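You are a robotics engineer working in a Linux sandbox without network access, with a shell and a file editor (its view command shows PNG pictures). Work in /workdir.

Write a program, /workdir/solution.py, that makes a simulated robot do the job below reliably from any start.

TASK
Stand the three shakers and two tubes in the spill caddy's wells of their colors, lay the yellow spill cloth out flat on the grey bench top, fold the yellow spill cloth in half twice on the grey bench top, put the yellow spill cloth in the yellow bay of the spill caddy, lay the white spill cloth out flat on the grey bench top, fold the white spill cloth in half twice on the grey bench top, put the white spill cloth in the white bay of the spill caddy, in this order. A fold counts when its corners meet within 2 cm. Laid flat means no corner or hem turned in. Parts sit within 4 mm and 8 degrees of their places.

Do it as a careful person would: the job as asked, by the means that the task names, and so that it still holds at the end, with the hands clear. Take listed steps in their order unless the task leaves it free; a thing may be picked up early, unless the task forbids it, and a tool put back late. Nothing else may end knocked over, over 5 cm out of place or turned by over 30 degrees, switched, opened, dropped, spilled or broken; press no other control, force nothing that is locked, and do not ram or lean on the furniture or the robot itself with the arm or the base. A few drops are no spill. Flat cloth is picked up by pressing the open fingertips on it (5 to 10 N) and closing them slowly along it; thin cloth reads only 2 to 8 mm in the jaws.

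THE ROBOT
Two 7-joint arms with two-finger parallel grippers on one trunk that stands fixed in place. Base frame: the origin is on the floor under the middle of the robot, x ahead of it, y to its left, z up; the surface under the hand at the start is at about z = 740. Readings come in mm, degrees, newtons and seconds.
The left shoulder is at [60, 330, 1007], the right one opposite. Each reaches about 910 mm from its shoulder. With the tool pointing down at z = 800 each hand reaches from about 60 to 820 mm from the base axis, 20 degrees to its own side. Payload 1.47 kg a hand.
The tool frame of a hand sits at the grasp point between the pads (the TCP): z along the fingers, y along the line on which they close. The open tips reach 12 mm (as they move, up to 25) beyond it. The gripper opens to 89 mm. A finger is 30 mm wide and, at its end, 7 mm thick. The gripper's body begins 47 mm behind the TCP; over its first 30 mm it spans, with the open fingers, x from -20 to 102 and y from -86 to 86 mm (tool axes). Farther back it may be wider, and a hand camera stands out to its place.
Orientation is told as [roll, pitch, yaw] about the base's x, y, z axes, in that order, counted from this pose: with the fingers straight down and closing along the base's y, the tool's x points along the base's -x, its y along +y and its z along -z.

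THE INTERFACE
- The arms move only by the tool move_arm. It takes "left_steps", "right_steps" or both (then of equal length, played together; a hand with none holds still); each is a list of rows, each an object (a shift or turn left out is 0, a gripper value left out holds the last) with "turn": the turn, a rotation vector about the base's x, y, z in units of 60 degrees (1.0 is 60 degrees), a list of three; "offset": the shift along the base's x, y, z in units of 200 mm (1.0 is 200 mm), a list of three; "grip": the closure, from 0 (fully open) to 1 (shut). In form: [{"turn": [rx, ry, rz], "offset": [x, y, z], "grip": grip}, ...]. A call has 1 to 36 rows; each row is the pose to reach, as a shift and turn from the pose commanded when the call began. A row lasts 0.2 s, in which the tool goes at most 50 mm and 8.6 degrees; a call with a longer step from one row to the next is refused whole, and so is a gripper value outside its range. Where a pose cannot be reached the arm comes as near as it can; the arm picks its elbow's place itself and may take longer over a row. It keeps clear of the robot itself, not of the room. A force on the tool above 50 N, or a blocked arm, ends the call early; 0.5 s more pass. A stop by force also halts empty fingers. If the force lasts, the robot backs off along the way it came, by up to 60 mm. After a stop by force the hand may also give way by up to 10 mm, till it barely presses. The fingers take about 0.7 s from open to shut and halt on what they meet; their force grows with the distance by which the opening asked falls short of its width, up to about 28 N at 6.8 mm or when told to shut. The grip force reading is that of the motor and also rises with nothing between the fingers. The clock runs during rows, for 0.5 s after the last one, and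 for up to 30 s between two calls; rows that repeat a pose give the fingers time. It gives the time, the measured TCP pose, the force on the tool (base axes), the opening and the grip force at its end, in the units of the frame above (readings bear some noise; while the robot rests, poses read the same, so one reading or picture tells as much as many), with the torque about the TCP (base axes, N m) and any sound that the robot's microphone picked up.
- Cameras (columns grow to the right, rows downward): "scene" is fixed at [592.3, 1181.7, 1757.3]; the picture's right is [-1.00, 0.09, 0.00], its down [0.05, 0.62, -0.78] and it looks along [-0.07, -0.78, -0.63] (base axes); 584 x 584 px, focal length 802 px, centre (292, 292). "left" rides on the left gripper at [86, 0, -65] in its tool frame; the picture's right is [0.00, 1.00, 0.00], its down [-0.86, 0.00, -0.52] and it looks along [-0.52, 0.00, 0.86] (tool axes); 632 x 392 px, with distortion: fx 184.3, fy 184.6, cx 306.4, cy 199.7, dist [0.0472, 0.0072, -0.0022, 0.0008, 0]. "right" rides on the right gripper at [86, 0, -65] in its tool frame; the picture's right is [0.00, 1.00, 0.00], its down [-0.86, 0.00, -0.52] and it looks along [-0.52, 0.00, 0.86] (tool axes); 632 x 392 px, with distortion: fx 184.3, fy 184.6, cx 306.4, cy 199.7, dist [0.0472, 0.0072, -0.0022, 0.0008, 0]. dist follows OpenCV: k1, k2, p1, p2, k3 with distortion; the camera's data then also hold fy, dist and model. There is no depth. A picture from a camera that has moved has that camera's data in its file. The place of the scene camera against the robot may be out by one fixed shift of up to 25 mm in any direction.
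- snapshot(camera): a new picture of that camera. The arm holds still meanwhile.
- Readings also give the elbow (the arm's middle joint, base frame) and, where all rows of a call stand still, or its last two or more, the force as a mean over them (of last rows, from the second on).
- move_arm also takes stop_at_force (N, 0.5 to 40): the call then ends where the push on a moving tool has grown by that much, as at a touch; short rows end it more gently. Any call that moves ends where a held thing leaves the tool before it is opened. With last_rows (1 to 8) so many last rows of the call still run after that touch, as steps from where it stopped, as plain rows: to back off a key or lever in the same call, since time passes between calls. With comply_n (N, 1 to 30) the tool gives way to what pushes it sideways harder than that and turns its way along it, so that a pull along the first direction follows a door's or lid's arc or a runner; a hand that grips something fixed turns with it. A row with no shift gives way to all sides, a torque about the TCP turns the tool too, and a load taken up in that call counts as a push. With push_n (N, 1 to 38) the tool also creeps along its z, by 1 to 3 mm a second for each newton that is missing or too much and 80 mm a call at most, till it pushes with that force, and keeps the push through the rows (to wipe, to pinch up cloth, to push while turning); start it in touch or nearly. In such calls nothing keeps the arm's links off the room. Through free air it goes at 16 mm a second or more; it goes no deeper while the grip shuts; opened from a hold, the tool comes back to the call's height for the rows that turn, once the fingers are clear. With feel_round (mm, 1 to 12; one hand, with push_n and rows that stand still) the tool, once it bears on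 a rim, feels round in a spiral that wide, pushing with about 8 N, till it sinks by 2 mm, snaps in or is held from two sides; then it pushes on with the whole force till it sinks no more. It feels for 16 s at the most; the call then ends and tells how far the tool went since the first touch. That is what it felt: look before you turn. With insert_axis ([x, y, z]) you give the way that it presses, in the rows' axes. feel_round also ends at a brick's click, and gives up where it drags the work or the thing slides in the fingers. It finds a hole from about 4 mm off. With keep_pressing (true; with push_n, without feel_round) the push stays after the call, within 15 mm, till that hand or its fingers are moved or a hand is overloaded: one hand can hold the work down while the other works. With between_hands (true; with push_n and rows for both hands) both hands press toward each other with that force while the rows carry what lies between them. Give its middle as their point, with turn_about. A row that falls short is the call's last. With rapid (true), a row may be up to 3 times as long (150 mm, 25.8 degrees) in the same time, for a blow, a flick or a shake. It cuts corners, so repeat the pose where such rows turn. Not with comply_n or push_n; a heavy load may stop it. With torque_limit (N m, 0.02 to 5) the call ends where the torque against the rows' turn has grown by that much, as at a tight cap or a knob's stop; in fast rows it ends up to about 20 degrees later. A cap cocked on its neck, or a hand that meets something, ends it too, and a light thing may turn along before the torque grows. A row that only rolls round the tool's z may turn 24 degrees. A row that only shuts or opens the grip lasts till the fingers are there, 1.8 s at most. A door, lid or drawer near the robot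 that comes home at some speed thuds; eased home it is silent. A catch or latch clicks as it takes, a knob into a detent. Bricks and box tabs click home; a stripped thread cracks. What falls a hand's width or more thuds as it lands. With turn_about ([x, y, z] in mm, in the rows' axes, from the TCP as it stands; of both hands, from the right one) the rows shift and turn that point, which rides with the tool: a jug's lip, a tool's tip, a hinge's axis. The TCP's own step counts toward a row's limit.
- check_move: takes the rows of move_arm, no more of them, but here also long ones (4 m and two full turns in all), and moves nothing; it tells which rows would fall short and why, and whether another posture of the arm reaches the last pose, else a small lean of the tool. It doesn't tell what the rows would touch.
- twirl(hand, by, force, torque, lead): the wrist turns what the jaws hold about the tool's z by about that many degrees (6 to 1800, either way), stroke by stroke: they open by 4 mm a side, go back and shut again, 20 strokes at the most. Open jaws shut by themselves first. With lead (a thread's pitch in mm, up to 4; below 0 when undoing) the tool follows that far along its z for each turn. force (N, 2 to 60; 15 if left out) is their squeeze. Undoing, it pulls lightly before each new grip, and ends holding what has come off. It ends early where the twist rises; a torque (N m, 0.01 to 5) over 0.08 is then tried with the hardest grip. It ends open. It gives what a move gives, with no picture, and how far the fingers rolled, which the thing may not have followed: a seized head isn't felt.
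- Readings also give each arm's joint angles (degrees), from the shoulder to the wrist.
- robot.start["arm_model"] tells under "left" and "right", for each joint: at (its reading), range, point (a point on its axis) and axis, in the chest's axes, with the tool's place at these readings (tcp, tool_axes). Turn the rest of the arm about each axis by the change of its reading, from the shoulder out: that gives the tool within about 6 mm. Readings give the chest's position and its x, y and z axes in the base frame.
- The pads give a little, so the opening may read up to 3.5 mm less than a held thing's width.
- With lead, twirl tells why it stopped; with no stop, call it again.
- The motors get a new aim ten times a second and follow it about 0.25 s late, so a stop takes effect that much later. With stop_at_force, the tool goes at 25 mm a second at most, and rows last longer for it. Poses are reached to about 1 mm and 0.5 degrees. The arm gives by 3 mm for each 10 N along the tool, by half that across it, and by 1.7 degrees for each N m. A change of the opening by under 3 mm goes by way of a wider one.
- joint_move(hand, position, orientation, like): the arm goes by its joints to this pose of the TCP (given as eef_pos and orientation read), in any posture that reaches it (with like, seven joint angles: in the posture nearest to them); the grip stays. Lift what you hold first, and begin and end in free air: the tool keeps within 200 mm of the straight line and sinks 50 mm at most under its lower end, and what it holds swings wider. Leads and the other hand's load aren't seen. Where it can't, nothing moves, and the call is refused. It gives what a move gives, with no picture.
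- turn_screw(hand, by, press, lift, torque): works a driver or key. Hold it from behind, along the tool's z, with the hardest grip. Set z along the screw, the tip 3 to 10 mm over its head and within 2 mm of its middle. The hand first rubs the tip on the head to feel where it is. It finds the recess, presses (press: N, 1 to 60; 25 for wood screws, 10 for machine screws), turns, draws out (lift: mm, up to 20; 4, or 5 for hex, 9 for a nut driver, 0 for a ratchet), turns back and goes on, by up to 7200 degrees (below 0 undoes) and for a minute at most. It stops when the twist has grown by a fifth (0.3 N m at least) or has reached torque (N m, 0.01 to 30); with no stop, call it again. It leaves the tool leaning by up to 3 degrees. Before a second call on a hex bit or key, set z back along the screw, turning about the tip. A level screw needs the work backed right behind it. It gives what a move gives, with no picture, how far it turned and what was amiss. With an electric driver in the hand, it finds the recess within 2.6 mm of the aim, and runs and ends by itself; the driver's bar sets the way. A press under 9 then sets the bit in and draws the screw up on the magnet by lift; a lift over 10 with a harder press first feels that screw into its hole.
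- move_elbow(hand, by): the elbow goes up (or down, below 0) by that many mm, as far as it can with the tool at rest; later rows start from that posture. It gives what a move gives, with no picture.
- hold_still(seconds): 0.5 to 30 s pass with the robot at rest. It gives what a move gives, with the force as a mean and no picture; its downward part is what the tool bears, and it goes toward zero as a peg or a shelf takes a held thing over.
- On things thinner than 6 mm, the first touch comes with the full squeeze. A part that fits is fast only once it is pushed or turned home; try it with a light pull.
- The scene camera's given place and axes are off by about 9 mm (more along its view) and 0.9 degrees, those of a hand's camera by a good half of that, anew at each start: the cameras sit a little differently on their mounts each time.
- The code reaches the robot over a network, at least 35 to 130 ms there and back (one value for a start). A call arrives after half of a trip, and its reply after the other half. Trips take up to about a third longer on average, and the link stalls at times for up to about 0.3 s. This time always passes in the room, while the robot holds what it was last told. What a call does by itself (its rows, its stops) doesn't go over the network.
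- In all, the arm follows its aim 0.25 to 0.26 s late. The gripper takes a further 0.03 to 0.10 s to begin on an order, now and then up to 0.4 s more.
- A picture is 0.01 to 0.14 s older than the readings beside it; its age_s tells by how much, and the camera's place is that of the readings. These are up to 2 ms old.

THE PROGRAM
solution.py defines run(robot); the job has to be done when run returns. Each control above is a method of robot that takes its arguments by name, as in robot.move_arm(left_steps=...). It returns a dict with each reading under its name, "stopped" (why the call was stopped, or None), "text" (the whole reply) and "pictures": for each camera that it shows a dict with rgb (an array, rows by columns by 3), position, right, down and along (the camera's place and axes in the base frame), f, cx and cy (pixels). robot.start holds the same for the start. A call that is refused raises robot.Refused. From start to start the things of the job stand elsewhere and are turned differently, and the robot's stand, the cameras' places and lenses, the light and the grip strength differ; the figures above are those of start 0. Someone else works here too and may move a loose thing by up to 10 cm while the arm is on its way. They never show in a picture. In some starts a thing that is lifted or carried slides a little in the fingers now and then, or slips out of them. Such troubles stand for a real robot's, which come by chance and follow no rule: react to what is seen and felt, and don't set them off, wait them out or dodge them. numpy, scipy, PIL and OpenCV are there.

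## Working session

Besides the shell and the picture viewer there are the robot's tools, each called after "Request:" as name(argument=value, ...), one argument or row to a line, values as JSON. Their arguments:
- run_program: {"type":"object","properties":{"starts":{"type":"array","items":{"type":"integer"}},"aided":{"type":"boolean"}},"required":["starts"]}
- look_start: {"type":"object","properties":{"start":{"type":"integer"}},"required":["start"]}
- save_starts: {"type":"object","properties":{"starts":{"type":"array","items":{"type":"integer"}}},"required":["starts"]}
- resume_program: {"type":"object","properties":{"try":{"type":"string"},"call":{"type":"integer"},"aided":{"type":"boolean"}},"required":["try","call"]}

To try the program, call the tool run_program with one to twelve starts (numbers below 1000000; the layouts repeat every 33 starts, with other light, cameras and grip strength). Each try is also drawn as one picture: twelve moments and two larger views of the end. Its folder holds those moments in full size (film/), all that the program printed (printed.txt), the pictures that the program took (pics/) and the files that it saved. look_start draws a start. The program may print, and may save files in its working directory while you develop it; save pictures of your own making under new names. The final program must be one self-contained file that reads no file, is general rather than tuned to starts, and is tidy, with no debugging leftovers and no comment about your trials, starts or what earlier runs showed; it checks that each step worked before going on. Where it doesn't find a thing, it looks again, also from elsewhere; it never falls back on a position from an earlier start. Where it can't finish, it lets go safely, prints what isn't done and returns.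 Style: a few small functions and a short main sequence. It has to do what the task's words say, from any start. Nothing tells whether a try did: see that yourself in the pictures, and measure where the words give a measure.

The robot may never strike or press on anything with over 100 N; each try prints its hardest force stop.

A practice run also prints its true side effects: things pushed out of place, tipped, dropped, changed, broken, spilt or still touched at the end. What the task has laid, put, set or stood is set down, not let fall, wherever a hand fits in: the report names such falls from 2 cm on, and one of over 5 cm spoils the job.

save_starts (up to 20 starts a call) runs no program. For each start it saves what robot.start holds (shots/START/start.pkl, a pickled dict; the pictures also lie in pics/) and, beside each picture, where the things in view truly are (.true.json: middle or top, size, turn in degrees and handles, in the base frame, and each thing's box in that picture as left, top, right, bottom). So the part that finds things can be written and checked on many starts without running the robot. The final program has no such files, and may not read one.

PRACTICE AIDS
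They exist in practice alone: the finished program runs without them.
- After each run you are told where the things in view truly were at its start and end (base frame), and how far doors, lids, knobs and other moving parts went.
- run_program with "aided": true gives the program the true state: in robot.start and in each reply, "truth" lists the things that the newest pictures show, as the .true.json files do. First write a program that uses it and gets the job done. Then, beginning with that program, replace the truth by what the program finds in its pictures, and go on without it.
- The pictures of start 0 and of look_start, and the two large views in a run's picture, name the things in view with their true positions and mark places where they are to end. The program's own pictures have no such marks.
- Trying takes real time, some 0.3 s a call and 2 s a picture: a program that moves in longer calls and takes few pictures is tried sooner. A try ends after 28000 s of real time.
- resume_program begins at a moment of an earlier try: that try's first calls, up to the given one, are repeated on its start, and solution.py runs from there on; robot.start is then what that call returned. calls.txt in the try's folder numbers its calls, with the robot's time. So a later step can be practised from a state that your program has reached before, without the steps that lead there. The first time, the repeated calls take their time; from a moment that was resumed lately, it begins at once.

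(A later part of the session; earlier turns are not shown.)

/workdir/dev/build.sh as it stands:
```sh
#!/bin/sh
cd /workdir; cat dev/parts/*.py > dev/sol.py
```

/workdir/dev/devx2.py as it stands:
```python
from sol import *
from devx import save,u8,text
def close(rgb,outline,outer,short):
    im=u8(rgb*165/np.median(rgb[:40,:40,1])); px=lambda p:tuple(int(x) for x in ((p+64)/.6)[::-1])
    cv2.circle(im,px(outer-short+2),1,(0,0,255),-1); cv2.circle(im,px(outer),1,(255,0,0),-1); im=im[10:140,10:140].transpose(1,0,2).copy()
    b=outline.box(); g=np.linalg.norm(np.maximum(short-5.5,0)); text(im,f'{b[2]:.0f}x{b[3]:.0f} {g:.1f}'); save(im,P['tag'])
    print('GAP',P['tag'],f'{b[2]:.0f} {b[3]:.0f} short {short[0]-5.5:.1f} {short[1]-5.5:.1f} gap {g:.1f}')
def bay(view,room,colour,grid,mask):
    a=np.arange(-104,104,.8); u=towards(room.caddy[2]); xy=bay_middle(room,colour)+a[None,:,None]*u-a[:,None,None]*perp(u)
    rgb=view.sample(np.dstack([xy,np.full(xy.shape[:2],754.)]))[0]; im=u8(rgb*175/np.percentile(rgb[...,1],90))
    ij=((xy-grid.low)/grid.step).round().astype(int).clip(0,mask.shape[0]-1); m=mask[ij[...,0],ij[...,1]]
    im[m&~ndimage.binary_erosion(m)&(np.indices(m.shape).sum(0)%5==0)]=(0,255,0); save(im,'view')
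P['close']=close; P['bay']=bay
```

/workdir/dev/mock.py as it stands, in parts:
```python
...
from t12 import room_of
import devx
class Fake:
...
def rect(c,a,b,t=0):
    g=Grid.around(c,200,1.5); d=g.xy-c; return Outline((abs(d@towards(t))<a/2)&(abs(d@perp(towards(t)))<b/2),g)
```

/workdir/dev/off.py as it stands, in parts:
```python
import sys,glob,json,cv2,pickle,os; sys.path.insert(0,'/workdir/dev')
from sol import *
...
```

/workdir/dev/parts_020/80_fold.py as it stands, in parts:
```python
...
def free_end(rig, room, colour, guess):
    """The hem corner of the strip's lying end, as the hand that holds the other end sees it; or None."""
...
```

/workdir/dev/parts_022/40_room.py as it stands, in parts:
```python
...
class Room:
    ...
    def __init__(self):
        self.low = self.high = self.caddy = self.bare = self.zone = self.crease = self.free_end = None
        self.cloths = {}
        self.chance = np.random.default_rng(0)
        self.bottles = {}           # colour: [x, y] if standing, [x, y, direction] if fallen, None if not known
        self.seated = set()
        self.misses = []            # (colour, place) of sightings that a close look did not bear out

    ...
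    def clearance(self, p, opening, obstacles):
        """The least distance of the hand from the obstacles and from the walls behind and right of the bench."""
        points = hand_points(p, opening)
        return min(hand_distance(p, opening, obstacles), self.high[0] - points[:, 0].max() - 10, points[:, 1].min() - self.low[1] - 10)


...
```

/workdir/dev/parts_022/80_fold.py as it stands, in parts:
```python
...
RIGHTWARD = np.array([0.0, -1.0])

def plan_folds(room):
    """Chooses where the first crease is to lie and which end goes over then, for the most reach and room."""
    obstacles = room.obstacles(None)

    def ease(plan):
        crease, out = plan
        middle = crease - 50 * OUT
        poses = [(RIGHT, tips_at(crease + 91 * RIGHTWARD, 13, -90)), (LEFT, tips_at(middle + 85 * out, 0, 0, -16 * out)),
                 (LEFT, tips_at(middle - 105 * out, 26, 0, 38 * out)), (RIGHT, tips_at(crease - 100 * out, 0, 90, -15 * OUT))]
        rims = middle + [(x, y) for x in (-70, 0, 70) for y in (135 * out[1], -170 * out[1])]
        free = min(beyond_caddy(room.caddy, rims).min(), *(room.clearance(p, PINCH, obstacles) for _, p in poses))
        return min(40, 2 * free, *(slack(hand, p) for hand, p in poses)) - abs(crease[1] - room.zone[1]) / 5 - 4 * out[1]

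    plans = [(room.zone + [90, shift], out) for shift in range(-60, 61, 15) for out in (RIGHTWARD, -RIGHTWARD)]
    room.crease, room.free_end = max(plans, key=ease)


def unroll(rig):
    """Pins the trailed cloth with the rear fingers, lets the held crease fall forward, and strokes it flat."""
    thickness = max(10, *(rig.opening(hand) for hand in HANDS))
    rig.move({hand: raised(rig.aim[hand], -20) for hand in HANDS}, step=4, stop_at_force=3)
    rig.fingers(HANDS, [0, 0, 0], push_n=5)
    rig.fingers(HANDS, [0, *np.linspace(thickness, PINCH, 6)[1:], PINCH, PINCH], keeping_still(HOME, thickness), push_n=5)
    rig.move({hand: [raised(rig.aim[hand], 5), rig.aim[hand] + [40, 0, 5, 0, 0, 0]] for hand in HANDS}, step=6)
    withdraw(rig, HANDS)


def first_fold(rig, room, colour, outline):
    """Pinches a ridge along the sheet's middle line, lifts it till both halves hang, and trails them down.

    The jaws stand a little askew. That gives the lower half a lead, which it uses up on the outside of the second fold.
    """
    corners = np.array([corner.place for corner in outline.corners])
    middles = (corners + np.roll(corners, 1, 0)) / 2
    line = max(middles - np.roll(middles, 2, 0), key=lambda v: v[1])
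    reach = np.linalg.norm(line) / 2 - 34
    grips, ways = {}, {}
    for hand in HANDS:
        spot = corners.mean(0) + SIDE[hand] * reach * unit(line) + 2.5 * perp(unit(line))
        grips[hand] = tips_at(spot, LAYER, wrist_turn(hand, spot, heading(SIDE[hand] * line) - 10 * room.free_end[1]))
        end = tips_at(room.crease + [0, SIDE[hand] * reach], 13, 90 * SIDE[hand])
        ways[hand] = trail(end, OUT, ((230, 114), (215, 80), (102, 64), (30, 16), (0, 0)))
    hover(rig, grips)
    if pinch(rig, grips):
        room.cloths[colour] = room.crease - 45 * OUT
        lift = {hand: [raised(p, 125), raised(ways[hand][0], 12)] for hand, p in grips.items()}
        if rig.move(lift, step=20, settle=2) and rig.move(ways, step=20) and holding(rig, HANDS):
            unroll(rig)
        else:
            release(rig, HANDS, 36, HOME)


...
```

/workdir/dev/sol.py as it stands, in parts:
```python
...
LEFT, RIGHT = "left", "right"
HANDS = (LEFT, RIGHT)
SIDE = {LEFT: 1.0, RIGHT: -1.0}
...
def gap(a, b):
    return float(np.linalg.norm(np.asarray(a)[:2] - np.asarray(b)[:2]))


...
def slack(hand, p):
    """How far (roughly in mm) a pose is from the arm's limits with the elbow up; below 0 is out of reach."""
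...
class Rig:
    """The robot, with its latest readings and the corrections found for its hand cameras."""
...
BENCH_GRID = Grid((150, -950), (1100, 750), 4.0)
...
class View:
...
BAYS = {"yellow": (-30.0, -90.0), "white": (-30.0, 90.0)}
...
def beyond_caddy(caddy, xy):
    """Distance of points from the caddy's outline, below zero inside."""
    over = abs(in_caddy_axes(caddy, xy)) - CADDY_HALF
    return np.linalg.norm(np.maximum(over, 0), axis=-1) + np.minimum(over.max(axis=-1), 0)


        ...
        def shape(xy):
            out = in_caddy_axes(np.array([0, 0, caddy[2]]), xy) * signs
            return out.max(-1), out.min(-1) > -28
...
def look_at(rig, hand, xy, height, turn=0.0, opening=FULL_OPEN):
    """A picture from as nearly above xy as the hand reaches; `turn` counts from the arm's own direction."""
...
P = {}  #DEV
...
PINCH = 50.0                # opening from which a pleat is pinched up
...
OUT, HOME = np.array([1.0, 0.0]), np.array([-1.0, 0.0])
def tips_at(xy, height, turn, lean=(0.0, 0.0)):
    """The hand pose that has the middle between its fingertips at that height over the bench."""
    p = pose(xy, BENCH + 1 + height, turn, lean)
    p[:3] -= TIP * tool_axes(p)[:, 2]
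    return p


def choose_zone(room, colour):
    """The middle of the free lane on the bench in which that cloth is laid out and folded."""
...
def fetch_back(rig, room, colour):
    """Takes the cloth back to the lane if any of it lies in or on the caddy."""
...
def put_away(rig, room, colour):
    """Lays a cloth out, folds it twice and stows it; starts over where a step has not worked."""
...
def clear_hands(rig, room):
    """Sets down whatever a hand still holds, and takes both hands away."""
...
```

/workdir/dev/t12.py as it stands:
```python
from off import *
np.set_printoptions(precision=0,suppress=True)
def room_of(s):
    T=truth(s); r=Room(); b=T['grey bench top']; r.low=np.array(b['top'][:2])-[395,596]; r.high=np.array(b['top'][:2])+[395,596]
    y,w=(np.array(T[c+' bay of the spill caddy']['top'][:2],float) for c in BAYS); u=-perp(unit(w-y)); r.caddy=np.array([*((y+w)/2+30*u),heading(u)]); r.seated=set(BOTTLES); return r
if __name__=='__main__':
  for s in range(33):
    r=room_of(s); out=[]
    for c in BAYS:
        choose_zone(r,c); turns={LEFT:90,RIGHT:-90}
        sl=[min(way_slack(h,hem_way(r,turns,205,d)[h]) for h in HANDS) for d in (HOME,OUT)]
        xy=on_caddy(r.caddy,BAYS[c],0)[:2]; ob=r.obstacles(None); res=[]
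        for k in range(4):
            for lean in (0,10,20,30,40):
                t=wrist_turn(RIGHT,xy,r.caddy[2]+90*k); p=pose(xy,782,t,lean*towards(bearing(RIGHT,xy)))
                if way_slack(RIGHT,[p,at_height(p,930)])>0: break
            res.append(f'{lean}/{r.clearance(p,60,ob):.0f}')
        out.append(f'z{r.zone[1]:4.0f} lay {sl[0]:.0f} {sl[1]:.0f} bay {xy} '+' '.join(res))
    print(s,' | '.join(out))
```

```bash
cd /workdir; python3 - <<'EOF'
import re
p='dev/parts/80_fold.py'; s=open(p).read()
a=s.index('def plan_folds'); b=s.index('def unroll')
s=s[:a]+'''def plan_folds(room):
    """Chooses where the once folded strip is to lie and which end goes over then, for enough reach and room."""
    obstacles = room.obstacles(None)

    def ease(plan):
        middle, out = plan
        poses = [(hand, tips_at(middle + [x, 91 * SIDE[hand]], up, 90 * SIDE[hand])) for hand in HANDS for x, up in ((0, 13), (-230, 130))]
        poses += [(LEFT, tips_at(middle + 20 * HOME + 90 * out, 0, 0, -16 * out)),
                  (LEFT, tips_at(middle + 20 * HOME - 95 * out, 26, 0, 38 * out)),
                  (RIGHT, tips_at(middle + 10 * OUT - 100 * out, 0, 90, 19 * HOME))]
        rims = middle + [(x, y) for x in (-80, 0, 60) for y in (135 * out[1], -170 * out[1])]
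        free = min(beyond_caddy(room.caddy, rims).min(), *(room.clearance(p, PINCH, obstacles) for _, p in poses))
        return min(22, free, *(slack(hand, p) for hand, p in poses)) - gap(middle, room.zone + 100 * OUT) / 8 - 2 * out[1]

    plans = [(room.zone + shift, out) for shift in itertools.product((70, 100), range(-60, 61, 15)) for out in (RIGHTWARD, -RIGHTWARD)]
    room.strip, room.free_end = max(plans, key=ease)
    P["ease"] = ease((room.strip, room.free_end)) + gap(room.strip, room.zone + 100 * OUT) / 8 + 2 * room.free_end[1]  #DEV


'''+s[b:]
s=s.replace('room.crease - 45 * OUT','room.strip').replace('room.crease','room.strip')
open(p,'w').write(s)
p='dev/parts/40_room.py'; s=open(p).read(); s=s.replace('self.crease','self.strip'); open(p,'w').write(s)
EOF
sh dev/build.sh; cat > dev/t22.py <<'EOF'
from off import *
from t12 import room_of
import time
np.set_printoptions(precision=0,suppress=True)
for s in range(33):
    r=room_of(s); o=[]
    for c in BAYS:
        choose_zone(r,c); t=time.time(); plan_folds(r)
        o.append(f"{c[0]} zone {r.zone} shift {r.strip-r.zone} {'RL'[int(r.free_end[1]>0)]} {P['ease']:.0f} ({time.time()-t:.1f}s)")
    print(s,' | '.join(o))
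EOF
cd dev; python3 t22.py
```

```text
0 y zone [404.  20.] shift [100. -15.] R 22 (0.1s) | w zone [404.  20.] shift [100. -15.] R 22 (0.1s)
1 y zone [404. -82.] shift [100.  60.] R 19 (0.1s) | w zone [404.  20.] shift [100. -15.] R 22 (0.1s)
2 y zone [404.  94.] shift [100.   0.] L 22 (0.1s) | w zone [404.  94.] shift [100.   0.] L 22 (0.1s)
3 y zone [404.  18.] shift [100. -15.] R 22 (0.1s) | w zone [404.  20.] shift [100. -15.] R 22 (0.1s)
4 y zone [454.  30.] shift [70. 45.] L 22 (0.1s) | w zone [454.  30.] shift [70. 45.] L 22 (0.1s)
5 y zone [404.  54.] shift [100.   0.] L 22 (0.1s) | w zone [404.  54.] shift [100.   0.] L 22 (0.1s)
6 y zone [454. -82.] shift [70. 45.] R 22 (0.1s) | w zone [454.  20.] shift [ 70. -45.] R 22 (0.1s)
7 y zone [454.  20.] shift [ 70. -45.] R 22 (0.1s) | w zone [454.  20.] shift [ 70. -45.] R 22 (0.1s)
8 y zone [404.  22.] shift [100. -15.] R 22 (0.1s) | w zone [404.  22.] shift [100. -15.] R 22 (0.1s)
9 y zone [404. 110.] shift [100.  60.] L 18 (0.1s) | w zone [404. 180.] shift [100.   0.] L 20 (0.1s)
10 y zone [404.  18.] shift [100. -15.] R 22 (0.1s) | w zone [404.  20.] shift [100. -15.] R 22 (0.1s)
11 y zone [404.  20.] shift [100. -15.] R 22 (0.1s) | w zone [404.  20.] shift [100. -15.] R 22 (0.1s)
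12 y zone [404. -32.] shift [100.  15.] R 20 (0.1s) | w zone [404.  20.] shift [100. -15.] R 22 (0.1s)
13 y zone [404.  54.] shift [100.   0.] L 22 (0.1s) | w zone [404.  54.] shift [100.   0.] L 22 (0.1s)
14 y zone [404.  18.] shift [100. -15.] R 22 (0.1s) | w zone [404.  20.] shift [100. -15.] R 22 (0.1s)
15 y zone [404.  94.] shift [100.   0.] L 22 (0.1s) | w zone [404.  94.] shift [100.   0.] L 22 (0.1s)
16 y zone [404. -32.] shift [100.  15.] R 20 (0.1s) | w zone [404.  20.] shift [100. -15.] R 22 (0.1s)
17 y zone [454.  42.] shift [70. 30.] L 22 (0.1s) | w zone [454.  42.] shift [70. 30.] L 22 (0.1s)
18 y zone [404.  20.] shift [100. -15.] R 22 (0.1s) | w zone [404.  20.] shift [100. -15.] R 22 (0.1s)
19 y zone [454.  90.] shift [100.   0.] L 21 (0.1s) | w zone [454.  90.] shift [100.   0.] L 21 (0.1s)
20 y zone [404. -82.] shift [100.  60.] R 19 (0.1s) | w zone [404.  20.] shift [100. -15.] R 22 (0.1s)
21 y zone [454.  20.] shift [ 70. -45.] R 22 (0.1s) | w zone [454.  20.] shift [ 70. -45.] R 22 (0.1s)
22 y zone [404. 118.] shift [100.   0.] L 22 (0.1s) | w zone [404. 118.] shift [100.   0.] L 22 (0.1s)
23 y zone [454.  20.] shift [ 70. -45.] R 22 (0.2s) | w zone [454.  20.] shift [ 70. -45.] R 22 (0.1s)
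24 y zone [404.  62.] shift [100.  45.] L 22 (0.1s) | w zone [404. 106.] shift [100.   0.] L 22 (0.1s)
25 y zone [454.  20.] shift [ 70. -45.] R 22 (0.1s) | w zone [454.  20.] shift [ 70. -45.] R 22 (0.2s)
26 y zone [454.  98.] shift [100.   0.] L 22 (0.1s) | w zone [454.  98.] shift [100.   0.] L 22 (0.1s)
27 y zone [404.  26.] shift [100. -15.] R 20 (0.1s) | w zone [404.  34.] shift [70.  0.] R 22 (0.1s)
28 y zone [404. 132.] shift [100.  15.] L 22 (0.1s) | w zone [404. 146.] shift [100.   0.] L 22 (0.1s)
29 y zone [404.  78.] shift [100.   0.] L 22 (0.1s) | w zone [404.  78.] shift [100.   0.] L 22 (0.1s)
30 y zone [404.  18.] shift [100. -15.] R 22 (0.1s) | w zone [404.  20.] shift [100. -15.] R 22 (0.1s)
31 y zone [404.  30.] shift [70.  0.] R 22 (0.1s) | w zone [404.  42.] shift [70.  0.] R 22 (0.1s)
32 y zone [404. -32.] shift [100.  15.] R 20 (0.1s) | w zone [404.  20.] shift [100. -15.] R 22 (0.1s)
```

```bash
cd /workdir/dev; cat > t23.py <<'EOF'
import os; os.makedirs('/tmp/dry',exist_ok=True); os.chdir('/tmp/dry')
import sys; sys.path.insert(0,'/workdir/dev')
from off import *
from t12 import room_of
import sol, io, contextlib, traceback, types
sys.modules['devx']=types.SimpleNamespace(save=lambda *a:None,u8=lambda a:np.clip(a,0,255).astype('u1')[...,::-1].copy(),text=lambda *a:None)
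import devx2
from mock import Fake, rect
np.set_printoptions(precision=0,suppress=True)
for s in map(int,sys.argv[1:]):
  for c in BAYS:
    f=Fake(); rig=Rig(f); r=room_of(s); r.bare=np.ones(BENCH_GRID.xy.shape[:2],bool); st={'k':0}
    def see(rig,room,colour):
        k=st['k']; st['k']+=1
        look_at(rig,RIGHT,room.zone,1120)
        return [lambda:rect(room.zone+[50,200],130,150,20),lambda:rect(room.zone+[30,0],120,110,30),lambda:rect(room.zone+[30,0],245,150,80),lambda:rect(room.zone+[30,0],249,249,4),lambda:rect(room.strip-[10,0],128,258,2),lambda:rect(room.strip-[10,0]-90*room.free_end,129,135,2)][min(k,5)]()
    sol.see_cloth=see; cg=corner_gap
    def gapf(*a):
        g=cg(*a); return 5
    sol.corner_gap=gapf; sol.caddy_in_place=lambda *a:True
    lb=lies_in_bay
    def inbay(*a):
        lb(*a); return True
    sol.lies_in_bay=inbay
    buf=io.StringIO()
    try:
        with contextlib.redirect_stdout(buf):
            put_away(rig,r,c)
            if c=='white':
                try: fetch_back(rig,r,c)
                except Trouble as t: print('T',t)
                clear_hands(rig,r)
    except Exception: print(traceback.format_exc())
    print(s,c,f.n,st['k'],[l[:60] for l in buf.getvalue().split('\n') if l.startswith(('bay','T '))],len(f.low),sorted(f.low,key=lambda x:x[2])[:1])
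EOF
sed -i 's/^import devx$//' mock.py; python3 t23.py $(seq 0 32) 2>&1 | cut -c1-250
```

```text
0 yellow 82 6 ['bay -90 -1.994939234325314 (array([-0.,  1.]), array([-1., -'] 0 []
0 white 119 6 ['bay 90 -1.9949392343253132 (array([ 0., -1.]), array([1., 0.'] 0 []
1 yellow 80 6 ['bay -90 -1.9949392353197015 (array([0., 1.]), array([-1.,  0'] 0 []
1 white 120 6 ['bay 90 -1.994939234325312 (array([-0., -1.]), array([ 1., -0'] 0 []
2 yellow 80 6 ['bay 90 -1.9949392353197033 (array([-1.,  1.]), array([1., 1.'] 0 []
2 white 120 6 ['bay 90 -1.9949392353197062 (array([ 1., -1.]), array([-1., -'] 0 []
3 yellow 82 6 ['bay -90 -1.943175425304807 (array([-1.,  1.]), array([-1., -'] 0 []
3 white 119 6 ['bay 90 -1.994939234325314 (array([-1.,  1.]), array([-1., -1'] 0 []
4 yellow 81 6 ['bay 90 -1.9949392343253112 (array([0., 1.]), array([ 1., -0.'] 1 [('left', array([507., -65., 822.,   2.,  -1.,  38.]), 0)]
4 white 115 6 ['bay -90 -0.49871733716796574 (array([ 1., -0.]), array([-0.,'] 3 [('right', array([ 774., -362.,  920.,  -27.,   -0.,    0.]), -12)]
5 yellow 79 6 ['bay 90 -1.9949392353197002 (array([-0., -1.]), array([-1.,  '] 3 [('right', array([ 720., -385.,  826.,   82.,  -15.,    2.]), -11)]
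5 white 120 6 ['bay 90 -1.9949392353197053 (array([0., 1.]), array([ 1., -0.'] 1 [('left', array([487., -86., 822.,   2.,  -1.,  38.]), -4)]
6 yellow 79 6 ['bay 90 -1.9431754262992014 (array([-0., -1.]), array([ 1., -'] 0 []
6 white 118 6 ['bay -90 -1.994939235319705 (array([-1.,  0.]), array([-0., -'] 0 []
7 yellow 80 6 ['bay -90 -1.994939235319702 (array([-0.,  1.]), array([-1., -'] 0 []
7 white 118 6 ['bay 90 -1.9949392353197053 (array([ 0., -1.]), array([1., 0.'] 0 []
8 yellow 83 6 ['bay -90 -1.9949392343253116 (array([0., 1.]), array([-1.,  0'] 0 []
8 white 121 6 ['bay 90 -1.9949392343253127 (array([-0., -1.]), array([ 1., -'] 0 []
9 yellow 76 6 ['bay 90 -1.9949392343253132 (array([-1.,  0.]), array([0., 1.'] 0 []
9 white 126 6 ['bay 90 -1.994939234325312 (array([ 1., -0.]), array([-0., -1'] 18 [('right', array([ 579.,  180., 1090.,  -90.,   20.,    0.]), -20)]
10 yellow 85 6 ['bay -90 -1.9949392343253103 (array([ 0., -1.]), array([1., 0'] 0 []
10 white 121 6 ['bay -90 -1.9431754253048086 (array([-1., -0.]), array([ 0., '] 0 []
11 yellow 82 6 ['bay -90 -1.9949392343253138 (array([-0.,  1.]), array([-1., '] 0 []
11 white 119 6 ['bay 90 -1.994939234325313 (array([ 0., -1.]), array([1., 0.]'] 0 []
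12 yellow 78 6 ['bay -90 -1.9949392343253116 (array([-1.,  1.]), array([-1., '] 0 []
12 white 118 6 ['bay 90 -1.9431754253048088 (array([1., 1.]), array([-1.,  1.'] 0 []
13 yellow 80 6 ['bay 90 -1.9949392353197013 (array([ 0., -1.]), array([-1., -'] 1 [('left', array([487., -86., 822.,   2.,  -1.,  38.]), -4)]
13 white 118 6 ['bay 90 -1.9949392353197037 (array([-0.,  1.]), array([1., 0.'] 1 [('left', array([487., -86., 822.,   2.,  -1.,  38.]), -4)]
14 yellow 83 6 ['bay -90 -1.994939234325314 (array([-0., -1.]), array([ 1., -'] 0 []
14 white 118 6 ['bay 90 -1.9949392343253147 (array([0., 1.]), array([-1.,  0.'] 0 []
15 yellow 78 6 ['bay -90 -1.9949392353197055 (array([ 1., -0.]), array([-0., '] 0 []
15 white 119 6 ['bay 90 -1.9949392353197049 (array([-1.,  0.]), array([0., 1.'] 0 []
16 yellow 78 6 ['bay -90 -1.9431754253048135 (array([-1.,  0.]), array([-0., '] 0 []
16 white 120 6 ['bay -90 -1.9949392343253112 (array([-1.,  0.]), array([-0., '] 0 []
17 yellow 77 6 ['bay -90 -1.9949392343253147 (array([1., 0.]), array([ 0., -1'] 1 [('left', array([507., -68., 822.,   2.,  -1.,  38.]), -2)]
17 white 116 6 ['bay 90 -1.9949392343253138 (array([-1., -0.]), array([-0.,  '] 1 [('left', array([507., -68., 822.,   2.,  -1.,  38.]), -2)]
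18 yellow 82 6 ['bay -90 -1.9949392343253152 (array([0., 1.]), array([-1.,  0'] 0 []
18 white 120 6 ['bay 90 -1.9949392343253138 (array([-0., -1.]), array([ 1., -'] 0 []
19 yellow 78 6 ['bay -90 -1.9949392353197033 (array([ 1., -0.]), array([-0., '] 1 [('left', array([537., -50., 822.,   2.,  -1.,  38.]), -7)]
19 white 118 6 ['bay 90 -1.965474519602708 (array([-1.,  0.]), array([0., 1.]'] 1 [('left', array([537., -50., 822.,   2.,  -1.,  38.]), -7)]
20 yellow 80 6 ['bay -90 -0.22748497957680036 (array([-0.,  1.]), array([-1.,'] 0 []
20 white 119 6 ['bay 90 -1.9949392343253132 (array([ 0., -1.]), array([1., 0.'] 0 []
21 yellow 80 6 ['bay -90 -1.9949392353197035 (array([-1., -0.]), array([ 0., '] 0 []
21 white 116 6 ['bay 90 -1.9949392353197033 (array([1., 0.]), array([-0.,  1.'] 0 []
22 yellow 83 6 ['bay 90 -1.9949392353197035 (array([ 0., -1.]), array([-1., -'] 0 []
22 white 122 6 ['bay 90 -1.994939235319704 (array([-0.,  1.]), array([1., 0.]'] 0 []
23 yellow 78 6 ['bay 90 -0.42619355145298743 (array([ 1., -0.]), array([0., 1'] 1 [('right', array([ 734., -527.,  920.,    0.,    0.,    0.]), -1)]
23 white 118 6 ['bay 90 -1.9949392353197055 (array([-0., -1.]), array([ 1., -'] 0 []
24 yellow 78 6 ['bay 90 -1.9949392353197006 (array([ 1., -1.]), array([-1., -'] 0 []
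24 white 118 6 ['bay 90 -1.9949392353197029 (array([-1.,  1.]), array([1., 1.'] 0 []
25 yellow 80 6 ['bay -90 -1.994939235319706 (array([-1.,  1.]), array([-1., -'] 0 []
25 white 117 6 ['bay 90 -1.9949392353197042 (array([ 1., -1.]), array([1., 1.'] 0 []
26 yellow 77 6 ['bay 90 -1.9431754262992018 (array([-1.,  0.]), array([0., 1.'] 1 [('left', array([537., -42., 822.,   2.,  -1.,  38.]), -1)]
26 white 117 6 ['bay 90 -1.9949392353197033 (array([0., 1.]), array([ 1., -0.'] 1 [('left', array([537., -42., 822.,   2.,  -1.,  38.]), -1)]
27 yellow 83 6 ['bay -90 -1.9949392343253134 (array([1., 0.]), array([-0.,  1'] 0 []
27 white 121 6 ['bay -90 -1.994939234325312 (array([-1., -0.]), array([ 0., -'] 0 []
28 yellow 79 6 ['bay 90 -1.9431754262991976 (array([-1., -0.]), array([-0.,  '] 0 []
28 white 124 6 ['bay 90 -1.9949392353197077 (array([-0.,  1.]), array([1., 0.'] 0 []
29 yellow 77 6 ['bay 90 -1.9949392343253138 (array([-1., -0.]), array([-0.,  '] 0 []
29 white 115 6 ['bay 90 -1.9431754253048095 (array([-1., -0.]), array([-0.,  '] 0 []
30 yellow 82 6 ['bay -90 -1.9949392343253098 (array([-0.,  1.]), array([-1., '] 0 []
30 white 120 6 ['bay 90 -1.994939234325312 (array([ 0., -1.]), array([1., 0.]'] 0 []
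31 yellow 78 6 ['bay -90 -1.994939234325311 (array([-0.,  1.]), array([-1., -'] 0 []
31 white 119 6 ['bay 90 -1.9949392343253147 (array([ 0., -1.]), array([1., 0.'] 0 []
32 yellow 79 6 ['bay -90 -1.9431754253048115 (array([-1., -0.]), array([ 0., '] 0 []
32 white 119 6 ['bay 90 -1.994939234325312 (array([-0.,  1.]), array([-1., -0'] 0 []
```

```bash
cd /workdir; python3 - <<'EOF'
p='dev/parts/80_fold.py'; s=open(p).read()
s=s.replace("(LEFT, tips_at(middle + 20 * HOME - 95 * out, 26, 0, 38 * out)),","(LEFT, tips_at(middle + 20 * HOME - 110 * out, 60, 0, 38 * out)),")
open(p,'w').write(s)
EOF
sh dev/build.sh; cd dev; python3 t22.py | awk '{print}' | cut -c1-130 | sed -n '1p;2p;5,7p;10p;13p;18p;20p;24,25p;29p'; cd ..; sed -i "s/^END=.*/END=$(( $(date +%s) + 4200 ))/" solution.py; rm -rf dev/parts_022; cp -r dev/parts dev/parts_022
```

```text
0 y zone [404.  20.] shift [100. -15.] R 22 (0.1s) | w zone [404.  20.] shift [100. -15.] R 22 (0.1s)
1 y zone [404. -82.] shift [100.  30.] R 22 (0.1s) | w zone [404.  20.] shift [100. -15.] R 22 (0.1s)
4 y zone [454.  30.] shift [70. 60.] L 22 (0.1s) | w zone [454.  30.] shift [70. 60.] L 22 (0.1s)
5 y zone [404.  54.] shift [ 70. -15.] R 22 (0.1s) | w zone [404.  54.] shift [ 70. -15.] R 22 (0.1s)
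6 y zone [454. -82.] shift [70. 45.] R 22 (0.1s) | w zone [454.  20.] shift [ 70. -45.] R 22 (0.1s)
9 y zone [404. 110.] shift [100.  45.] L 20 (0.1s) | w zone [404. 180.] shift [100.   0.] L 20 (0.1s)
12 y zone [404. -32.] shift [100.   0.] R 22 (0.1s) | w zone [404.  20.] shift [100. -15.] R 22 (0.1s)
17 y zone [454.  42.] shift [70. 45.] L 22 (0.1s) | w zone [454.  42.] shift [70. 45.] L 22 (0.1s)
19 y zone [454.  90.] shift [100.  15.] L 20 (0.1s) | w zone [454.  90.] shift [100.  15.] L 20 (0.1s)
23 y zone [454.  20.] shift [ 70. -45.] R 22 (0.1s) | w zone [454.  20.] shift [ 70. -45.] R 22 (0.1s)
24 y zone [404.  62.] shift [100.  60.] L 22 (0.1s) | w zone [404. 106.] shift [100.  15.] L 22 (0.1s)
28 y zone [404. 132.] shift [100.  30.] L 22 (0.1s) | w zone [404. 146.] shift [100.  15.] L 22 (0.1s)
```

Request:
run_program(
  starts=[198,199,202,203,204,207,210,215,217,221,222,226],
)

```text
start 198: the program ran to its end; ended at 1292 s after 577 calls; force stops 0; side effects: none; picture: runs/022_start198/film.png
truly, at the start (base frame, mm): spill caddy middle [436.0, -389.0, 756.0], turned 107.0 degrees; orange acid neutralizer shaker middle [503.0, -135.0, 787.0], turned -74.0 degrees; blue base neutralizer shaker middle [532.0, -61.0, 787.0], turned 178.0 degrees; purple absorbent shaker middle [808.0, 47.0, 787.0], turned 160.0 degrees; black waste bag tube middle [732.0, 16.0, 780.0], turned -96.0 degrees; green test strip tube middle [744.0, 136.0, 780.0], turned 138.0 degrees; yellow spill cloth middle [725.0, 347.0, 759.0]; grey bench top top [599.0, -98.0, 740.0], turned -90.0 degrees; yellow bay of the spill caddy top [531.0, -392.0, 744.0], turned 107.0 degrees; white spill cloth middle [512.0, 419.0, 760.0]; white bay of the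 spill caddy top [359.0, -444.0, 744.0], turned 107.0 degrees
truly, at the end (base frame, mm): spill caddy middle [435.0, -390.0, 756.0], turned 107.0 degrees; orange acid neutralizer shaker middle [545.0, -259.0, 791.0], turned -105.0 degrees; blue base neutralizer shaker middle [471.0, -283.0, 791.0], turned 155.0 degrees; purple absorbent shaker middle [397.0, -305.0, 791.0], turned 167.0 degrees; black waste bag tube middle [330.0, -325.0, 784.0], turned -32.0 degrees; green test strip tube middle [269.0, -345.0, 784.0], turned -156.0 degrees; yellow spill cloth middle [519.0, -383.0, 756.0]; grey bench top top [599.0, -98.0, 740.0], turned -90.0 degrees; yellow bay of the spill caddy top [530.0, -392.0, 744.0], turned 107.0 degrees; white spill cloth middle [366.0, -453.0, 759.0]; white bay of the spill caddy top [358.0, -445.0, 744.0], turned 107.0 degrees; folded teal scrub top middle [428.0, 688.0, 769.0], turned -89.0 degrees; folded teal scrub top middle [435.0, 691.0, 749.0], turned -91.0 degrees

start 199: the program ran to its end; ended at 542 s after 324 calls; force stops 1, the hardest at 50 N; side effects: none; picture: runs/022_start199/film.png
truly, at the start (base frame, mm): spill caddy middle [487.0, -545.0, 756.0], turned 67.0 degrees; orange acid neutralizer shaker middle [589.0, -301.0, 787.0], turned -82.0 degrees; blue base neutralizer shaker middle [688.0, -77.0, 787.0], turned -118.0 degrees; purple absorbent shaker middle [495.0, -252.0, 787.0], turned 179.0 degrees; black waste bag tube middle [407.0, -109.0, 780.0], turned -158.0 degrees; green test strip tube middle [774.0, -21.0, 780.0], turned -148.0 degrees; yellow spill cloth middle [726.0, 147.0, 759.0]; grey bench top top [599.0, -298.0, 740.0], turned -90.0 degrees; yellow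 bay of the spill caddy top [558.0, -607.0, 744.0], turned 67.0 degrees; white spill cloth middle [576.0, 238.0, 758.0]; white bay of the spill caddy top [392.0, -538.0, 744.0], turned 67.0 degrees
truly, at the end (base frame, mm): spill caddy middle [486.0, -545.0, 756.0], turned 67.0 degrees; orange acid neutralizer shaker middle [654.0, -515.0, 791.0], turned -101.0 degrees; blue base neutralizer shaker middle [582.0, -485.0, 791.0], turned -156.0 degrees; purple absorbent shaker middle [510.0, -456.0, 791.0], turned 153.0 degrees; black waste bag tube middle [445.0, -429.0, 784.0], turned 156.0 degrees; green test strip tube middle [386.0, -404.0, 784.0], turned 131.0 degrees; yellow spill cloth middle [396.0, -553.0, 758.0]; grey bench top top [599.0, -298.0, 740.0], turned -90.0 degrees; yellow bay of the spill caddy top [558.0, -607.0, 744.0], turned 67.0 degrees; white spill cloth middle [576.0, 238.0, 758.0]; white bay of the spill caddy top [392.0, -538.0, 744.0], turned 67.0 degrees; folded teal scrub top middle [428.0, 488.0, 769.0], turned -89.0 degrees; folded teal scrub top middle [435.0, 491.0, 749.0], turned -91.0 degrees

start 202: the program ran to its end; ended at 2900 s after 1222 calls; force stops 0; side effects: spill cloth white is still touched; picture: runs/022_start202/film.png
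truly, at the start (base frame, mm): spill caddy middle [653.0, -388.0, 756.0], turned -117.0 degrees; orange acid neutralizer shaker middle [685.0, 158.0, 787.0], turned 5.0 degrees; blue base neutralizer shaker middle [450.0, -45.0, 787.0], turned 22.0 degrees; purple absorbent shaker middle [773.0, 19.0, 787.0], turned -150.0 degrees; black waste bag tube middle [602.0, 104.0, 780.0], turned 6.0 degrees; green test strip tube middle [621.0, -121.0, 780.0], turned -99.0 degrees; yellow spill cloth middle [775.0, 297.0, 759.0]; grey bench top top [649.0, -148.0, 740.0], turned -90.0 degrees; yellow bay of the spill caddy top [587.0, -321.0, 744.0], turned -117.0 degrees; white spill cloth middle [574.0, 363.0, 759.0]; white bay of the spill caddy top [747.0, -403.0, 744.0], turned -117.0 degrees; folded teal scrub top middle [478.0, 638.0, 769.0], turned -89.0 degrees; folded teal scrub top middle [485.0, 641.0, 749.0], turned -91.0 degrees
truly, at the end (base frame, mm): spill caddy middle [652.0, -389.0, 756.0], turned -117.0 degrees; orange acid neutralizer shaker middle [481.0, -405.0, 791.0], turned -33.0 degrees; blue base neutralizer shaker middle [551.0, -439.0, 791.0], turned -26.0 degrees; purple absorbent shaker middle [620.0, -476.0, 791.0], turned 158.0 degrees; black waste bag tube middle [683.0, -507.0, 784.0], turned -48.0 degrees; green test strip tube middle [740.0, -536.0, 784.0], turned -136.0 degrees; yellow spill cloth middle [599.0, -313.0, 759.0]; grey bench top top [649.0, -148.0, 740.0], turned -90.0 degrees; yellow bay of the spill caddy top [586.0, -321.0, 744.0], turned -117.0 degrees; white spill cloth middle [766.0, -412.0, 757.0]; folded teal scrub top middle [478.0, 638.0, 769.0], turned -89.0 degrees; folded teal scrub top middle [485.0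, 641.0, 749.0], turned -91.0 degrees

start 203: the program ran to its end; ended at 1075 s after 505 calls; force stops 0; side effects: none; picture: runs/022_start203/film.png
truly, at the start (base frame, mm): spill caddy middle [585.0, -320.0, 756.0], turned 82.0 degrees; orange acid neutralizer shaker middle [615.0, 159.0, 787.0], turned 157.0 degrees; blue base neutralizer shaker middle [678.0, -100.0, 787.0], turned -34.0 degrees; purple absorbent shaker middle [626.0, 257.0, 787.0], turned -139.0 degrees; black waste bag tube middle [755.0, 1.0, 780.0], turned 16.0 degrees; green test strip tube middle [588.0, -23.0, 780.0], turned 173.0 degrees; yellow spill cloth middle [725.0, 347.0, 759.0]; grey bench top top [599.0, -98.0, 740.0], turned -90.0 degrees; yellow bay of the spill caddy top [670.0, -362.0, 744.0], turned 82.0 degrees; white spill cloth middle [576.0, 438.0, 758.0]; white bay of the spill caddy top [491.0, -337.0, 744.0], turned 82.0 degrees
truly, at the end (base frame, mm): spill caddy middle [583.0, -320.0, 756.0], turned 82.0 degrees; orange acid neutralizer shaker middle [737.0, -248.0, 791.0], turned 123.0 degrees; blue base neutralizer shaker middle [660.0, -239.0, 791.0], turned -46.0 degrees; purple absorbent shaker middle [583.0, -228.0, 791.0], turned 171.0 degrees; black waste bag tube middle [514.0, -217.0, 784.0], turned 5.0 degrees; green test strip tube middle [450.0, -208.0, 784.0], turned 99.0 degrees; yellow spill cloth middle [661.0, -350.0, 756.0]; grey bench top top [599.0, -98.0, 740.0], turned -90.0 degrees; yellow bay of the spill caddy top [668.0, -362.0, 744.0], turned 82.0 degrees; white spill cloth middle [492.0, -342.0, 757.0]; white bay of the spill caddy top [490.0, -337.0, 744.0], turned 82.0 degrees; folded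 teal scrub top middle [428.0, 688.0, 769.0], turned -89.0 degrees; folded teal scrub top middle [435.0, 691.0, 749.0], turned -91.0 degrees

start 204: the program ran to its end; ended at 2975 s after 1204 calls; force stops 0; side effects: spill cloth yellow is still touched; picture: runs/022_start204/film.png
truly, at the start (base frame, mm): spill caddy middle [492.0, -534.0, 756.0], turned -22.0 degrees; orange acid neutralizer shaker middle [662.0, -101.0, 787.0], turned 173.0 degrees; blue base neutralizer shaker middle [630.0, -272.0, 787.0], turned -66.0 degrees; purple absorbent shaker middle [669.0, 65.0, 787.0], turned 121.0 degrees; black waste bag tube middle [705.0, -175.0, 780.0], turned 133.0 degrees; green test strip tube middle [689.0, -228.0, 780.0], turned -93.0 degrees; yellow spill cloth middle [776.0, 147.0, 759.0]; grey bench top top [649.0, -298.0, 740.0], turned -90.0 degrees; yellow bay of the spill caddy top [431.0, -606.0, 744.0], turned -22.0 degrees; white spill cloth middle [626.0, 238.0, 758.0]; white bay of the spill caddy top [497.0, -439.0, 744.0], turned -22.0 degrees
truly, at the end (base frame, mm): spill caddy middle [492.0, -534.0, 756.0], turned -22.0 degrees; orange acid neutralizer shaker middle [523.0, -701.0, 791.0], turned 114.0 degrees; blue base neutralizer shaker middle [554.0, -629.0, 791.0], turned -104.0 degrees; purple absorbent shaker middle [581.0, -557.0, 791.0], turned -1.0 degrees; black waste bag tube middle [607.0, -492.0, 784.0], turned 147.0 degrees; green test strip tube middle [630.0, -432.0, 784.0], turned 8.0 degrees; yellow spill cloth middle [466.0, 53.0, 812.0]; grey bench top top [649.0, -298.0, 740.0], turned -90.0 degrees; yellow bay of the spill caddy top [431.0, -607.0, 744.0], turned -22.0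 degrees; white spill cloth middle [626.0, 238.0, 758.0]; white bay of the spill caddy top [497.0, -439.0, 744.0], turned -22.0 degrees; folded teal scrub top middle [478.0, 488.0, 769.0], turned -89.0 degrees; folded teal scrub top middle [485.0, 491.0, 749.0], turned -91.0 degrees

start 207: the program ran to its end; ended at 2112 s after 889 calls; force stops 0; side effects: none; picture: runs/022_start207/film.png
truly, at the start (base frame, mm): spill caddy middle [444.0, -239.0, 756.0], turned -20.0 degrees; orange acid neutralizer shaker middle [726.0, -111.0, 787.0], turned -172.0 degrees; blue base neutralizer shaker middle [814.0, -157.0, 787.0], turned 173.0 degrees; purple absorbent shaker middle [701.0, 121.0, 787.0], turned -4.0 degrees; black waste bag tube middle [581.0, 146.0, 780.0], turned -168.0 degrees; green test strip tube middle [670.0, 14.0, 780.0], turned 179.0 degrees; yellow spill cloth middle [726.0, 248.0, 759.0]; grey bench top top [599.0, -198.0, 740.0], turned -90.0 degrees; yellow bay of the spill caddy top [385.0, -312.0, 744.0], turned -20.0 degrees; white spill cloth middle [576.0, 338.0, 758.0]; white bay of the spill caddy top [448.0, -144.0, 744.0], turned -20.0 degrees
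truly, at the end (base frame, mm): spill caddy middle [444.0, -238.0, 756.0], turned -20.0 degrees; orange acid neutralizer shaker middle [479.0, -406.0, 791.0], turned 161.0 degrees; blue base neutralizer shaker middle [507.0, -332.0, 791.0], turned 69.0 degrees; purple absorbent shaker middle [535.0, -258.0, 791.0], turned -135.0 degrees; black waste bag tube middle [558.0, -194.0, 784.0], turned 167.0 degrees; green test strip tube middle [581.0, -134.0, 784.0], turned -172.0 degrees; yellow spill cloth middle [382.0, -307.0, 758.0]; grey bench top top [599.0, -198.0, 740.0], turned -90.0 degrees; yellow bay of the spill caddy top [384.0, -312.0, 744.0], turned -20.0 degrees; white spill cloth middle [454.0, -150.0, 756.0]; white bay of the spill caddy top [447.0, -144.0, 744.0], turned -20.0 degrees; folded teal scrub top middle [428.0, 588.0, 769.0], turned -89.0 degrees; folded teal scrub top middle [435.0, 591.0, 749.0], turned -91.0 degrees

start 210: the program ran to its end; ended at 847 s after 434 calls; force stops 0; side effects: none; picture: runs/022_start210/film.png
truly, at the start (base frame, mm): spill caddy middle [491.0, -574.0, 756.0], turned 123.0 degrees; orange acid neutralizer shaker middle [709.0, -31.0, 787.0], turned -109.0 degrees; blue base neutralizer shaker middle [505.0, -119.0, 787.0], turned 57.0 degrees; purple absorbent shaker middle [685.0, -194.0, 787.0], turned 55.0 degrees; black waste bag tube middle [542.0, -319.0, 780.0], turned 15.0 degrees; green test strip tube middle [691.0, -104.0, 780.0], turned 75.0 degrees; yellow spill cloth middle [726.0, 197.0, 759.0]; grey bench top top [599.0, -248.0, 740.0], turned -90.0 degrees; yellow bay of the spill caddy top [583.0, -551.0, 744.0], turned 123.0 degrees; white spill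 cloth middle [529.0, 247.0, 758.0]; white bay of the spill caddy top [432.0, -648.0, 744.0], turned 123.0 degrees
truly, at the end (base frame, mm): spill caddy middle [491.0, -574.0, 756.0], turned 123.0 degrees; orange acid neutralizer shaker middle [562.0, -420.0, 791.0], turned -114.0 degrees; blue base neutralizer shaker middle [496.0, -461.0, 791.0], turned 14.0 degrees; purple absorbent shaker middle [431.0, -504.0, 791.0], turned 18.0 degrees; black waste bag tube middle [373.0, -541.0, 784.0], turned -20.0 degrees; green test strip tube middle [318.0, -577.0, 784.0], turned 162.0 degrees; yellow spill cloth middle [420.0, -643.0, 758.0]; grey bench top top [599.0, -248.0, 740.0], turned -90.0 degrees; yellow bay of the spill caddy top [583.0, -551.0, 744.0], turned 123.0 degrees; white spill cloth middle [529.0, 247.0, 758.0]; white bay of the spill caddy top [432.0, -648.0, 744.0], turned 123.0 degrees; folded teal scrub top middle [428.0, 538.0, 769.0], turned -89.0 degrees; folded teal scrub top middle [435.0, 541.0, 749.0], turned -91.0 degrees

start 215: the program ran to its end; ended at 3050 s after 1289 calls; force stops 0; side effects: spill cloth white is still touched; picture: runs/022_start215/film.png
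truly, at the start (base frame, mm): spill caddy middle [612.0, -367.0, 756.0], turned -179.0 degrees; orange acid neutralizer shaker middle [904.0, -89.0, 787.0], turned 132.0 degrees; blue base neutralizer shaker middle [554.0, 129.0, 787.0], turned -155.0 degrees; purple absorbent shaker middle [596.0, -97.0, 787.0], turned -40.0 degrees; black waste bag tube middle [573.0, 34.0, 780.0], turned 17.0 degrees; green test strip tube middle [698.0, -18.0, 780.0], turned -147.0 degrees; yellow spill cloth middle [776.0, 297.0, 759.0]; grey bench top top [649.0, -148.0, 740.0], turned -90.0 degrees; yellow bay of the spill caddy top [641.0, -276.0, 744.0], turned -179.0 degrees; white spill cloth middle [626.0, 388.0, 758.0]; white bay of the spill caddy top [643.0, -456.0, 744.0], turned -179.0 degrees
truly, at the end (base frame, mm): spill caddy middle [611.0, -366.0, 756.0], turned -180.0 degrees; orange acid neutralizer shaker middle [519.0, -223.0, 791.0], turned 175.0 degrees; blue base neutralizer shaker middle [518.0, -302.0, 791.0], turned -136.0 degrees; purple absorbent shaker middle [519.0, -378.0, 791.0], turned -70.0 degrees; black waste bag tube middle [520.0, -448.0, 784.0], turned 1.0 degrees; green test strip tube middle [520.0, -512.0, 784.0], turned 135.0 degrees; yellow spill cloth middle [650.0, -277.0, 757.0]; grey bench top top [649.0, -148.0, 740.0], turned -90.0 degrees; yellow bay of the spill caddy top [641.0, -276.0, 744.0], turned -180.0 degrees; white spill cloth middle [510.0, 9.0, 751.0]; white bay of the spill caddy top [642.0, -456.0, 744.0], turned -180.0 degrees

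start 217: the program ran to its end; ended at 1806 s after 758 calls; force stops 0; side effects: none; picture: runs/022_start217/film.png
truly, at the start (base frame, mm): spill caddy middle [591.0, -349.0, 756.0], turned 160.0 degrees; orange acid neutralizer shaker middle [628.0, 328.0, 787.0], turned 106.0 degrees; blue base neutralizer shaker middle [465.0, -33.0, 787.0], turned -139.0 degrees; purple absorbent shaker middle [809.0, 6.0, 787.0], turned 94.0 degrees; black waste bag tube middle [708.0, -66.0, 780.0], turned 49.0 degrees; green test strip tube middle [621.0, 179.0, 780.0], turned 78.0 degrees; yellow spill cloth middle [776.0, 397.0, 759.0]; grey bench top top [649.0, -48.0, 740.0], turned -90.0 degrees; yellow bay of the spill caddy top [650.0, -275.0, 744.0], turned 160.0 degrees; white spill cloth middle [576.0, 477.0, 758.0]; white bay of the spill caddy top [588.0, -444.0, 744.0], turned 160.0 degrees
truly, at the end (base frame, mm): spill caddy middle [589.0, -350.0, 756.0], turned 160.0 degrees; orange acid neutralizer shaker middle [552.0, -183.0, 791.0], turned 84.0 degrees; blue base neutralizer shaker middle [525.0, -256.0, 791.0], turned -167.0 degrees; purple absorbent shaker middle [498.0, -329.0, 791.0], turned 145.0 degrees; black waste bag tube middle [475.0, -395.0, 784.0], turned 63.0 degrees; green test strip tube middle [452.0, -456.0, 784.0], turned 18.0 degrees; yellow spill cloth middle [657.0, -275.0, 758.0]; grey bench top top [649.0, -48.0, 740.0], turned -90.0 degrees; yellow bay of the spill caddy top [648.0, -276.0, 744.0], turned 160.0 degrees; white spill cloth middle [580.0, -454.0, 760.0]; white bay of the spill caddy top [586.0, -445.0, 744.0], turned 160.0 degrees; folded teal scrub top middle [479.0, 738.0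, 769.0], turned -89.0 degrees; folded teal scrub top middle [486.0, 741.0, 749.0], turned -91.0 degrees

start 221: the program ran to its end; ended at 1435 s after 643 calls; force stops 0; side effects: none; picture: runs/022_start221/film.png
truly, at the start (base frame, mm): spill caddy middle [640.0, -447.0, 756.0], turned 90.0 degrees; orange acid neutralizer shaker middle [615.0, 159.0, 787.0], turned 101.0 degrees; blue base neutralizer shaker middle [535.0, -240.0, 787.0], turned -167.0 degrees; purple absorbent shaker middle [702.0, -87.0, 787.0], turned -49.0 degrees; black waste bag tube middle [603.0, -167.0, 780.0], turned -113.0 degrees; green test strip tube middle [541.0, -128.0, 780.0], turned 76.0 degrees; yellow spill cloth middle [775.0, 297.0, 759.0]; grey bench top top [649.0, -148.0, 740.0], turned -90.0 degrees; yellow bay of the spill caddy top [730.0, -477.0, 744.0], turned 90.0 degrees; white spill cloth middle [626.0, 388.0, 758.0]; white bay of the spill caddy top [550.0, -477.0, 744.0], turned 90.0 degrees
truly, at the end (base frame, mm): spill caddy middle [638.0, -448.0, 756.0], turned 90.0 degrees; orange acid neutralizer shaker middle [782.0, -356.0, 791.0], turned 58.0 degrees; blue base neutralizer shaker middle [703.0, -356.0, 791.0], turned 165.0 degrees; purple absorbent shaker middle [625.0, -356.0, 791.0], turned -65.0 degrees; black waste bag tube middle [555.0, -356.0, 784.0], turned -72.0 degrees; green test strip tube middle [492.0, -355.0, 784.0], turned 80.0 degrees; yellow spill cloth middle [736.0, -471.0, 757.0]; grey bench top top [649.0, -148.0, 740.0], turned -90.0 degrees; yellow bay of the spill caddy top [728.0, -477.0, 744.0], turned 90.0 degrees; white spill cloth middle [556.0, -488.0, 758.0]; white bay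 of the spill caddy top [548.0, -478.0, 744.0], turned 90.0 degrees; folded teal scrub top middle [478.0, 638.0, 769.0], turned -89.0 degrees; folded teal scrub top middle [485.0, 641.0, 749.0], turned -91.0 degrees

start 222: the program ran to its end; ended at 2124 s after 934 calls; force stops 0; side effects: none; picture: runs/022_start222/film.png
truly, at the start (base frame, mm): spill caddy middle [458.0, -340.0, 756.0], turned 144.0 degrees; orange acid neutralizer shaker middle [727.0, 54.0, 787.0], turned -84.0 degrees; blue base neutralizer shaker middle [569.0, 50.0, 787.0], turned 62.0 degrees; purple absorbent shaker middle [445.0, 6.0, 787.0], turned -19.0 degrees; black waste bag tube middle [578.0, 199.0, 780.0], turned -171.0 degrees; green test strip tube middle [599.0, -45.0, 780.0], turned 86.0 degrees; yellow spill cloth middle [725.0, 247.0, 759.0]; grey bench top top [599.0, -198.0, 740.0], turned -90.0 degrees; yellow bay of the spill caddy top [535.0, -284.0, 744.0], turned 144.0 degrees; white spill cloth middle [576.0, 338.0, 758.0]; white bay of the spill caddy top [430.0, -431.0, 744.0], turned 144.0 degrees; folded teal scrub top middle [428.0, 588.0, 769.0], turned -89.0 degrees
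truly, at the end (base frame, mm): spill caddy middle [456.0, -340.0, 756.0], turned 144.0 degrees; orange acid neutralizer shaker middle [465.0, -170.0, 791.0], turned 67.0 degrees; blue base neutralizer shaker middle [419.0, -233.0, 791.0], turned 56.0 degrees; purple absorbent shaker middle [373.0, -297.0, 791.0], turned -54.0 degrees; black waste bag tube middle [333.0, -352.0, 784.0], turned 49.0 degrees; green test strip tube middle [296.0, -405.0, 784.0], turned 100.0 degrees; yellow spill cloth middle [538.0, -294.0, 757.0]; grey bench top top [599.0, -198.0, 740.0], turned -90.0 degrees; yellow bay of the spill caddy top [533.0, -285.0, 744.0], turned 144.0 degrees; white spill cloth middle [421.0, -418.0, 756.0]; white bay of the spill caddy top [428.0, -431.0, 744.0], turned 144.0 degrees; folded teal scrub top middle [428.0, 588.0, 769.0], turned -89.0 degrees; folded teal scrub top middle [435.0, 591.0, 749.0], turned -91.0 degrees

start 226: the program ran to its end; ended at 2865 s after 1236 calls; force stops 0; side effects: spill cloth white is still touched; picture: runs/022_start226/film.png
truly, at the start (base frame, mm): spill caddy middle [628.0, -209.0, 756.0], turned 97.0 degrees; orange acid neutralizer shaker middle [481.0, 122.0, 787.0], turned 15.0 degrees; blue base neutralizer shaker middle [580.0, 99.0, 787.0], turned -103.0 degrees; purple absorbent shaker middle [742.0, 66.0, 787.0], turned -162.0 degrees; black waste bag tube middle [592.0, 249.0, 780.0], turned 46.0 degrees; green test strip tube middle [679.0, 137.0, 780.0], turned -180.0 degrees; yellow spill cloth middle [725.0, 347.0, 759.0]; grey bench top top [599.0, -98.0, 740.0], turned -90.0 degrees; yellow bay of the spill caddy top [721.0, -227.0, 744.0], turned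 97.0 degrees; white spill cloth middle [576.0, 438.0, 758.0]; white bay of the spill caddy top [543.0, -251.0, 744.0], turned 97.0 degrees
truly, at the end (base frame, mm): spill caddy middle [628.0, -209.0, 756.0], turned 97.0 degrees; orange acid neutralizer shaker middle [758.0, -99.0, 791.0], turned -14.0 degrees; blue base neutralizer shaker middle [681.0, -110.0, 791.0], turned -108.0 degrees; purple absorbent shaker middle [604.0, -119.0, 791.0], turned -171.0 degrees; black waste bag tube middle [534.0, -129.0, 784.0], turned 22.0 degrees; green test strip tube middle [471.0, -137.0, 784.0], turned -177.0 degrees; yellow spill cloth middle [705.0, -226.0, 759.0]; grey bench top top [599.0, -98.0, 740.0], turned -90.0 degrees; yellow bay of the spill caddy top [721.0, -227.0, 744.0], turned 97.0 degrees; white spill cloth middle [447.0, 151.0, 748.0]
```

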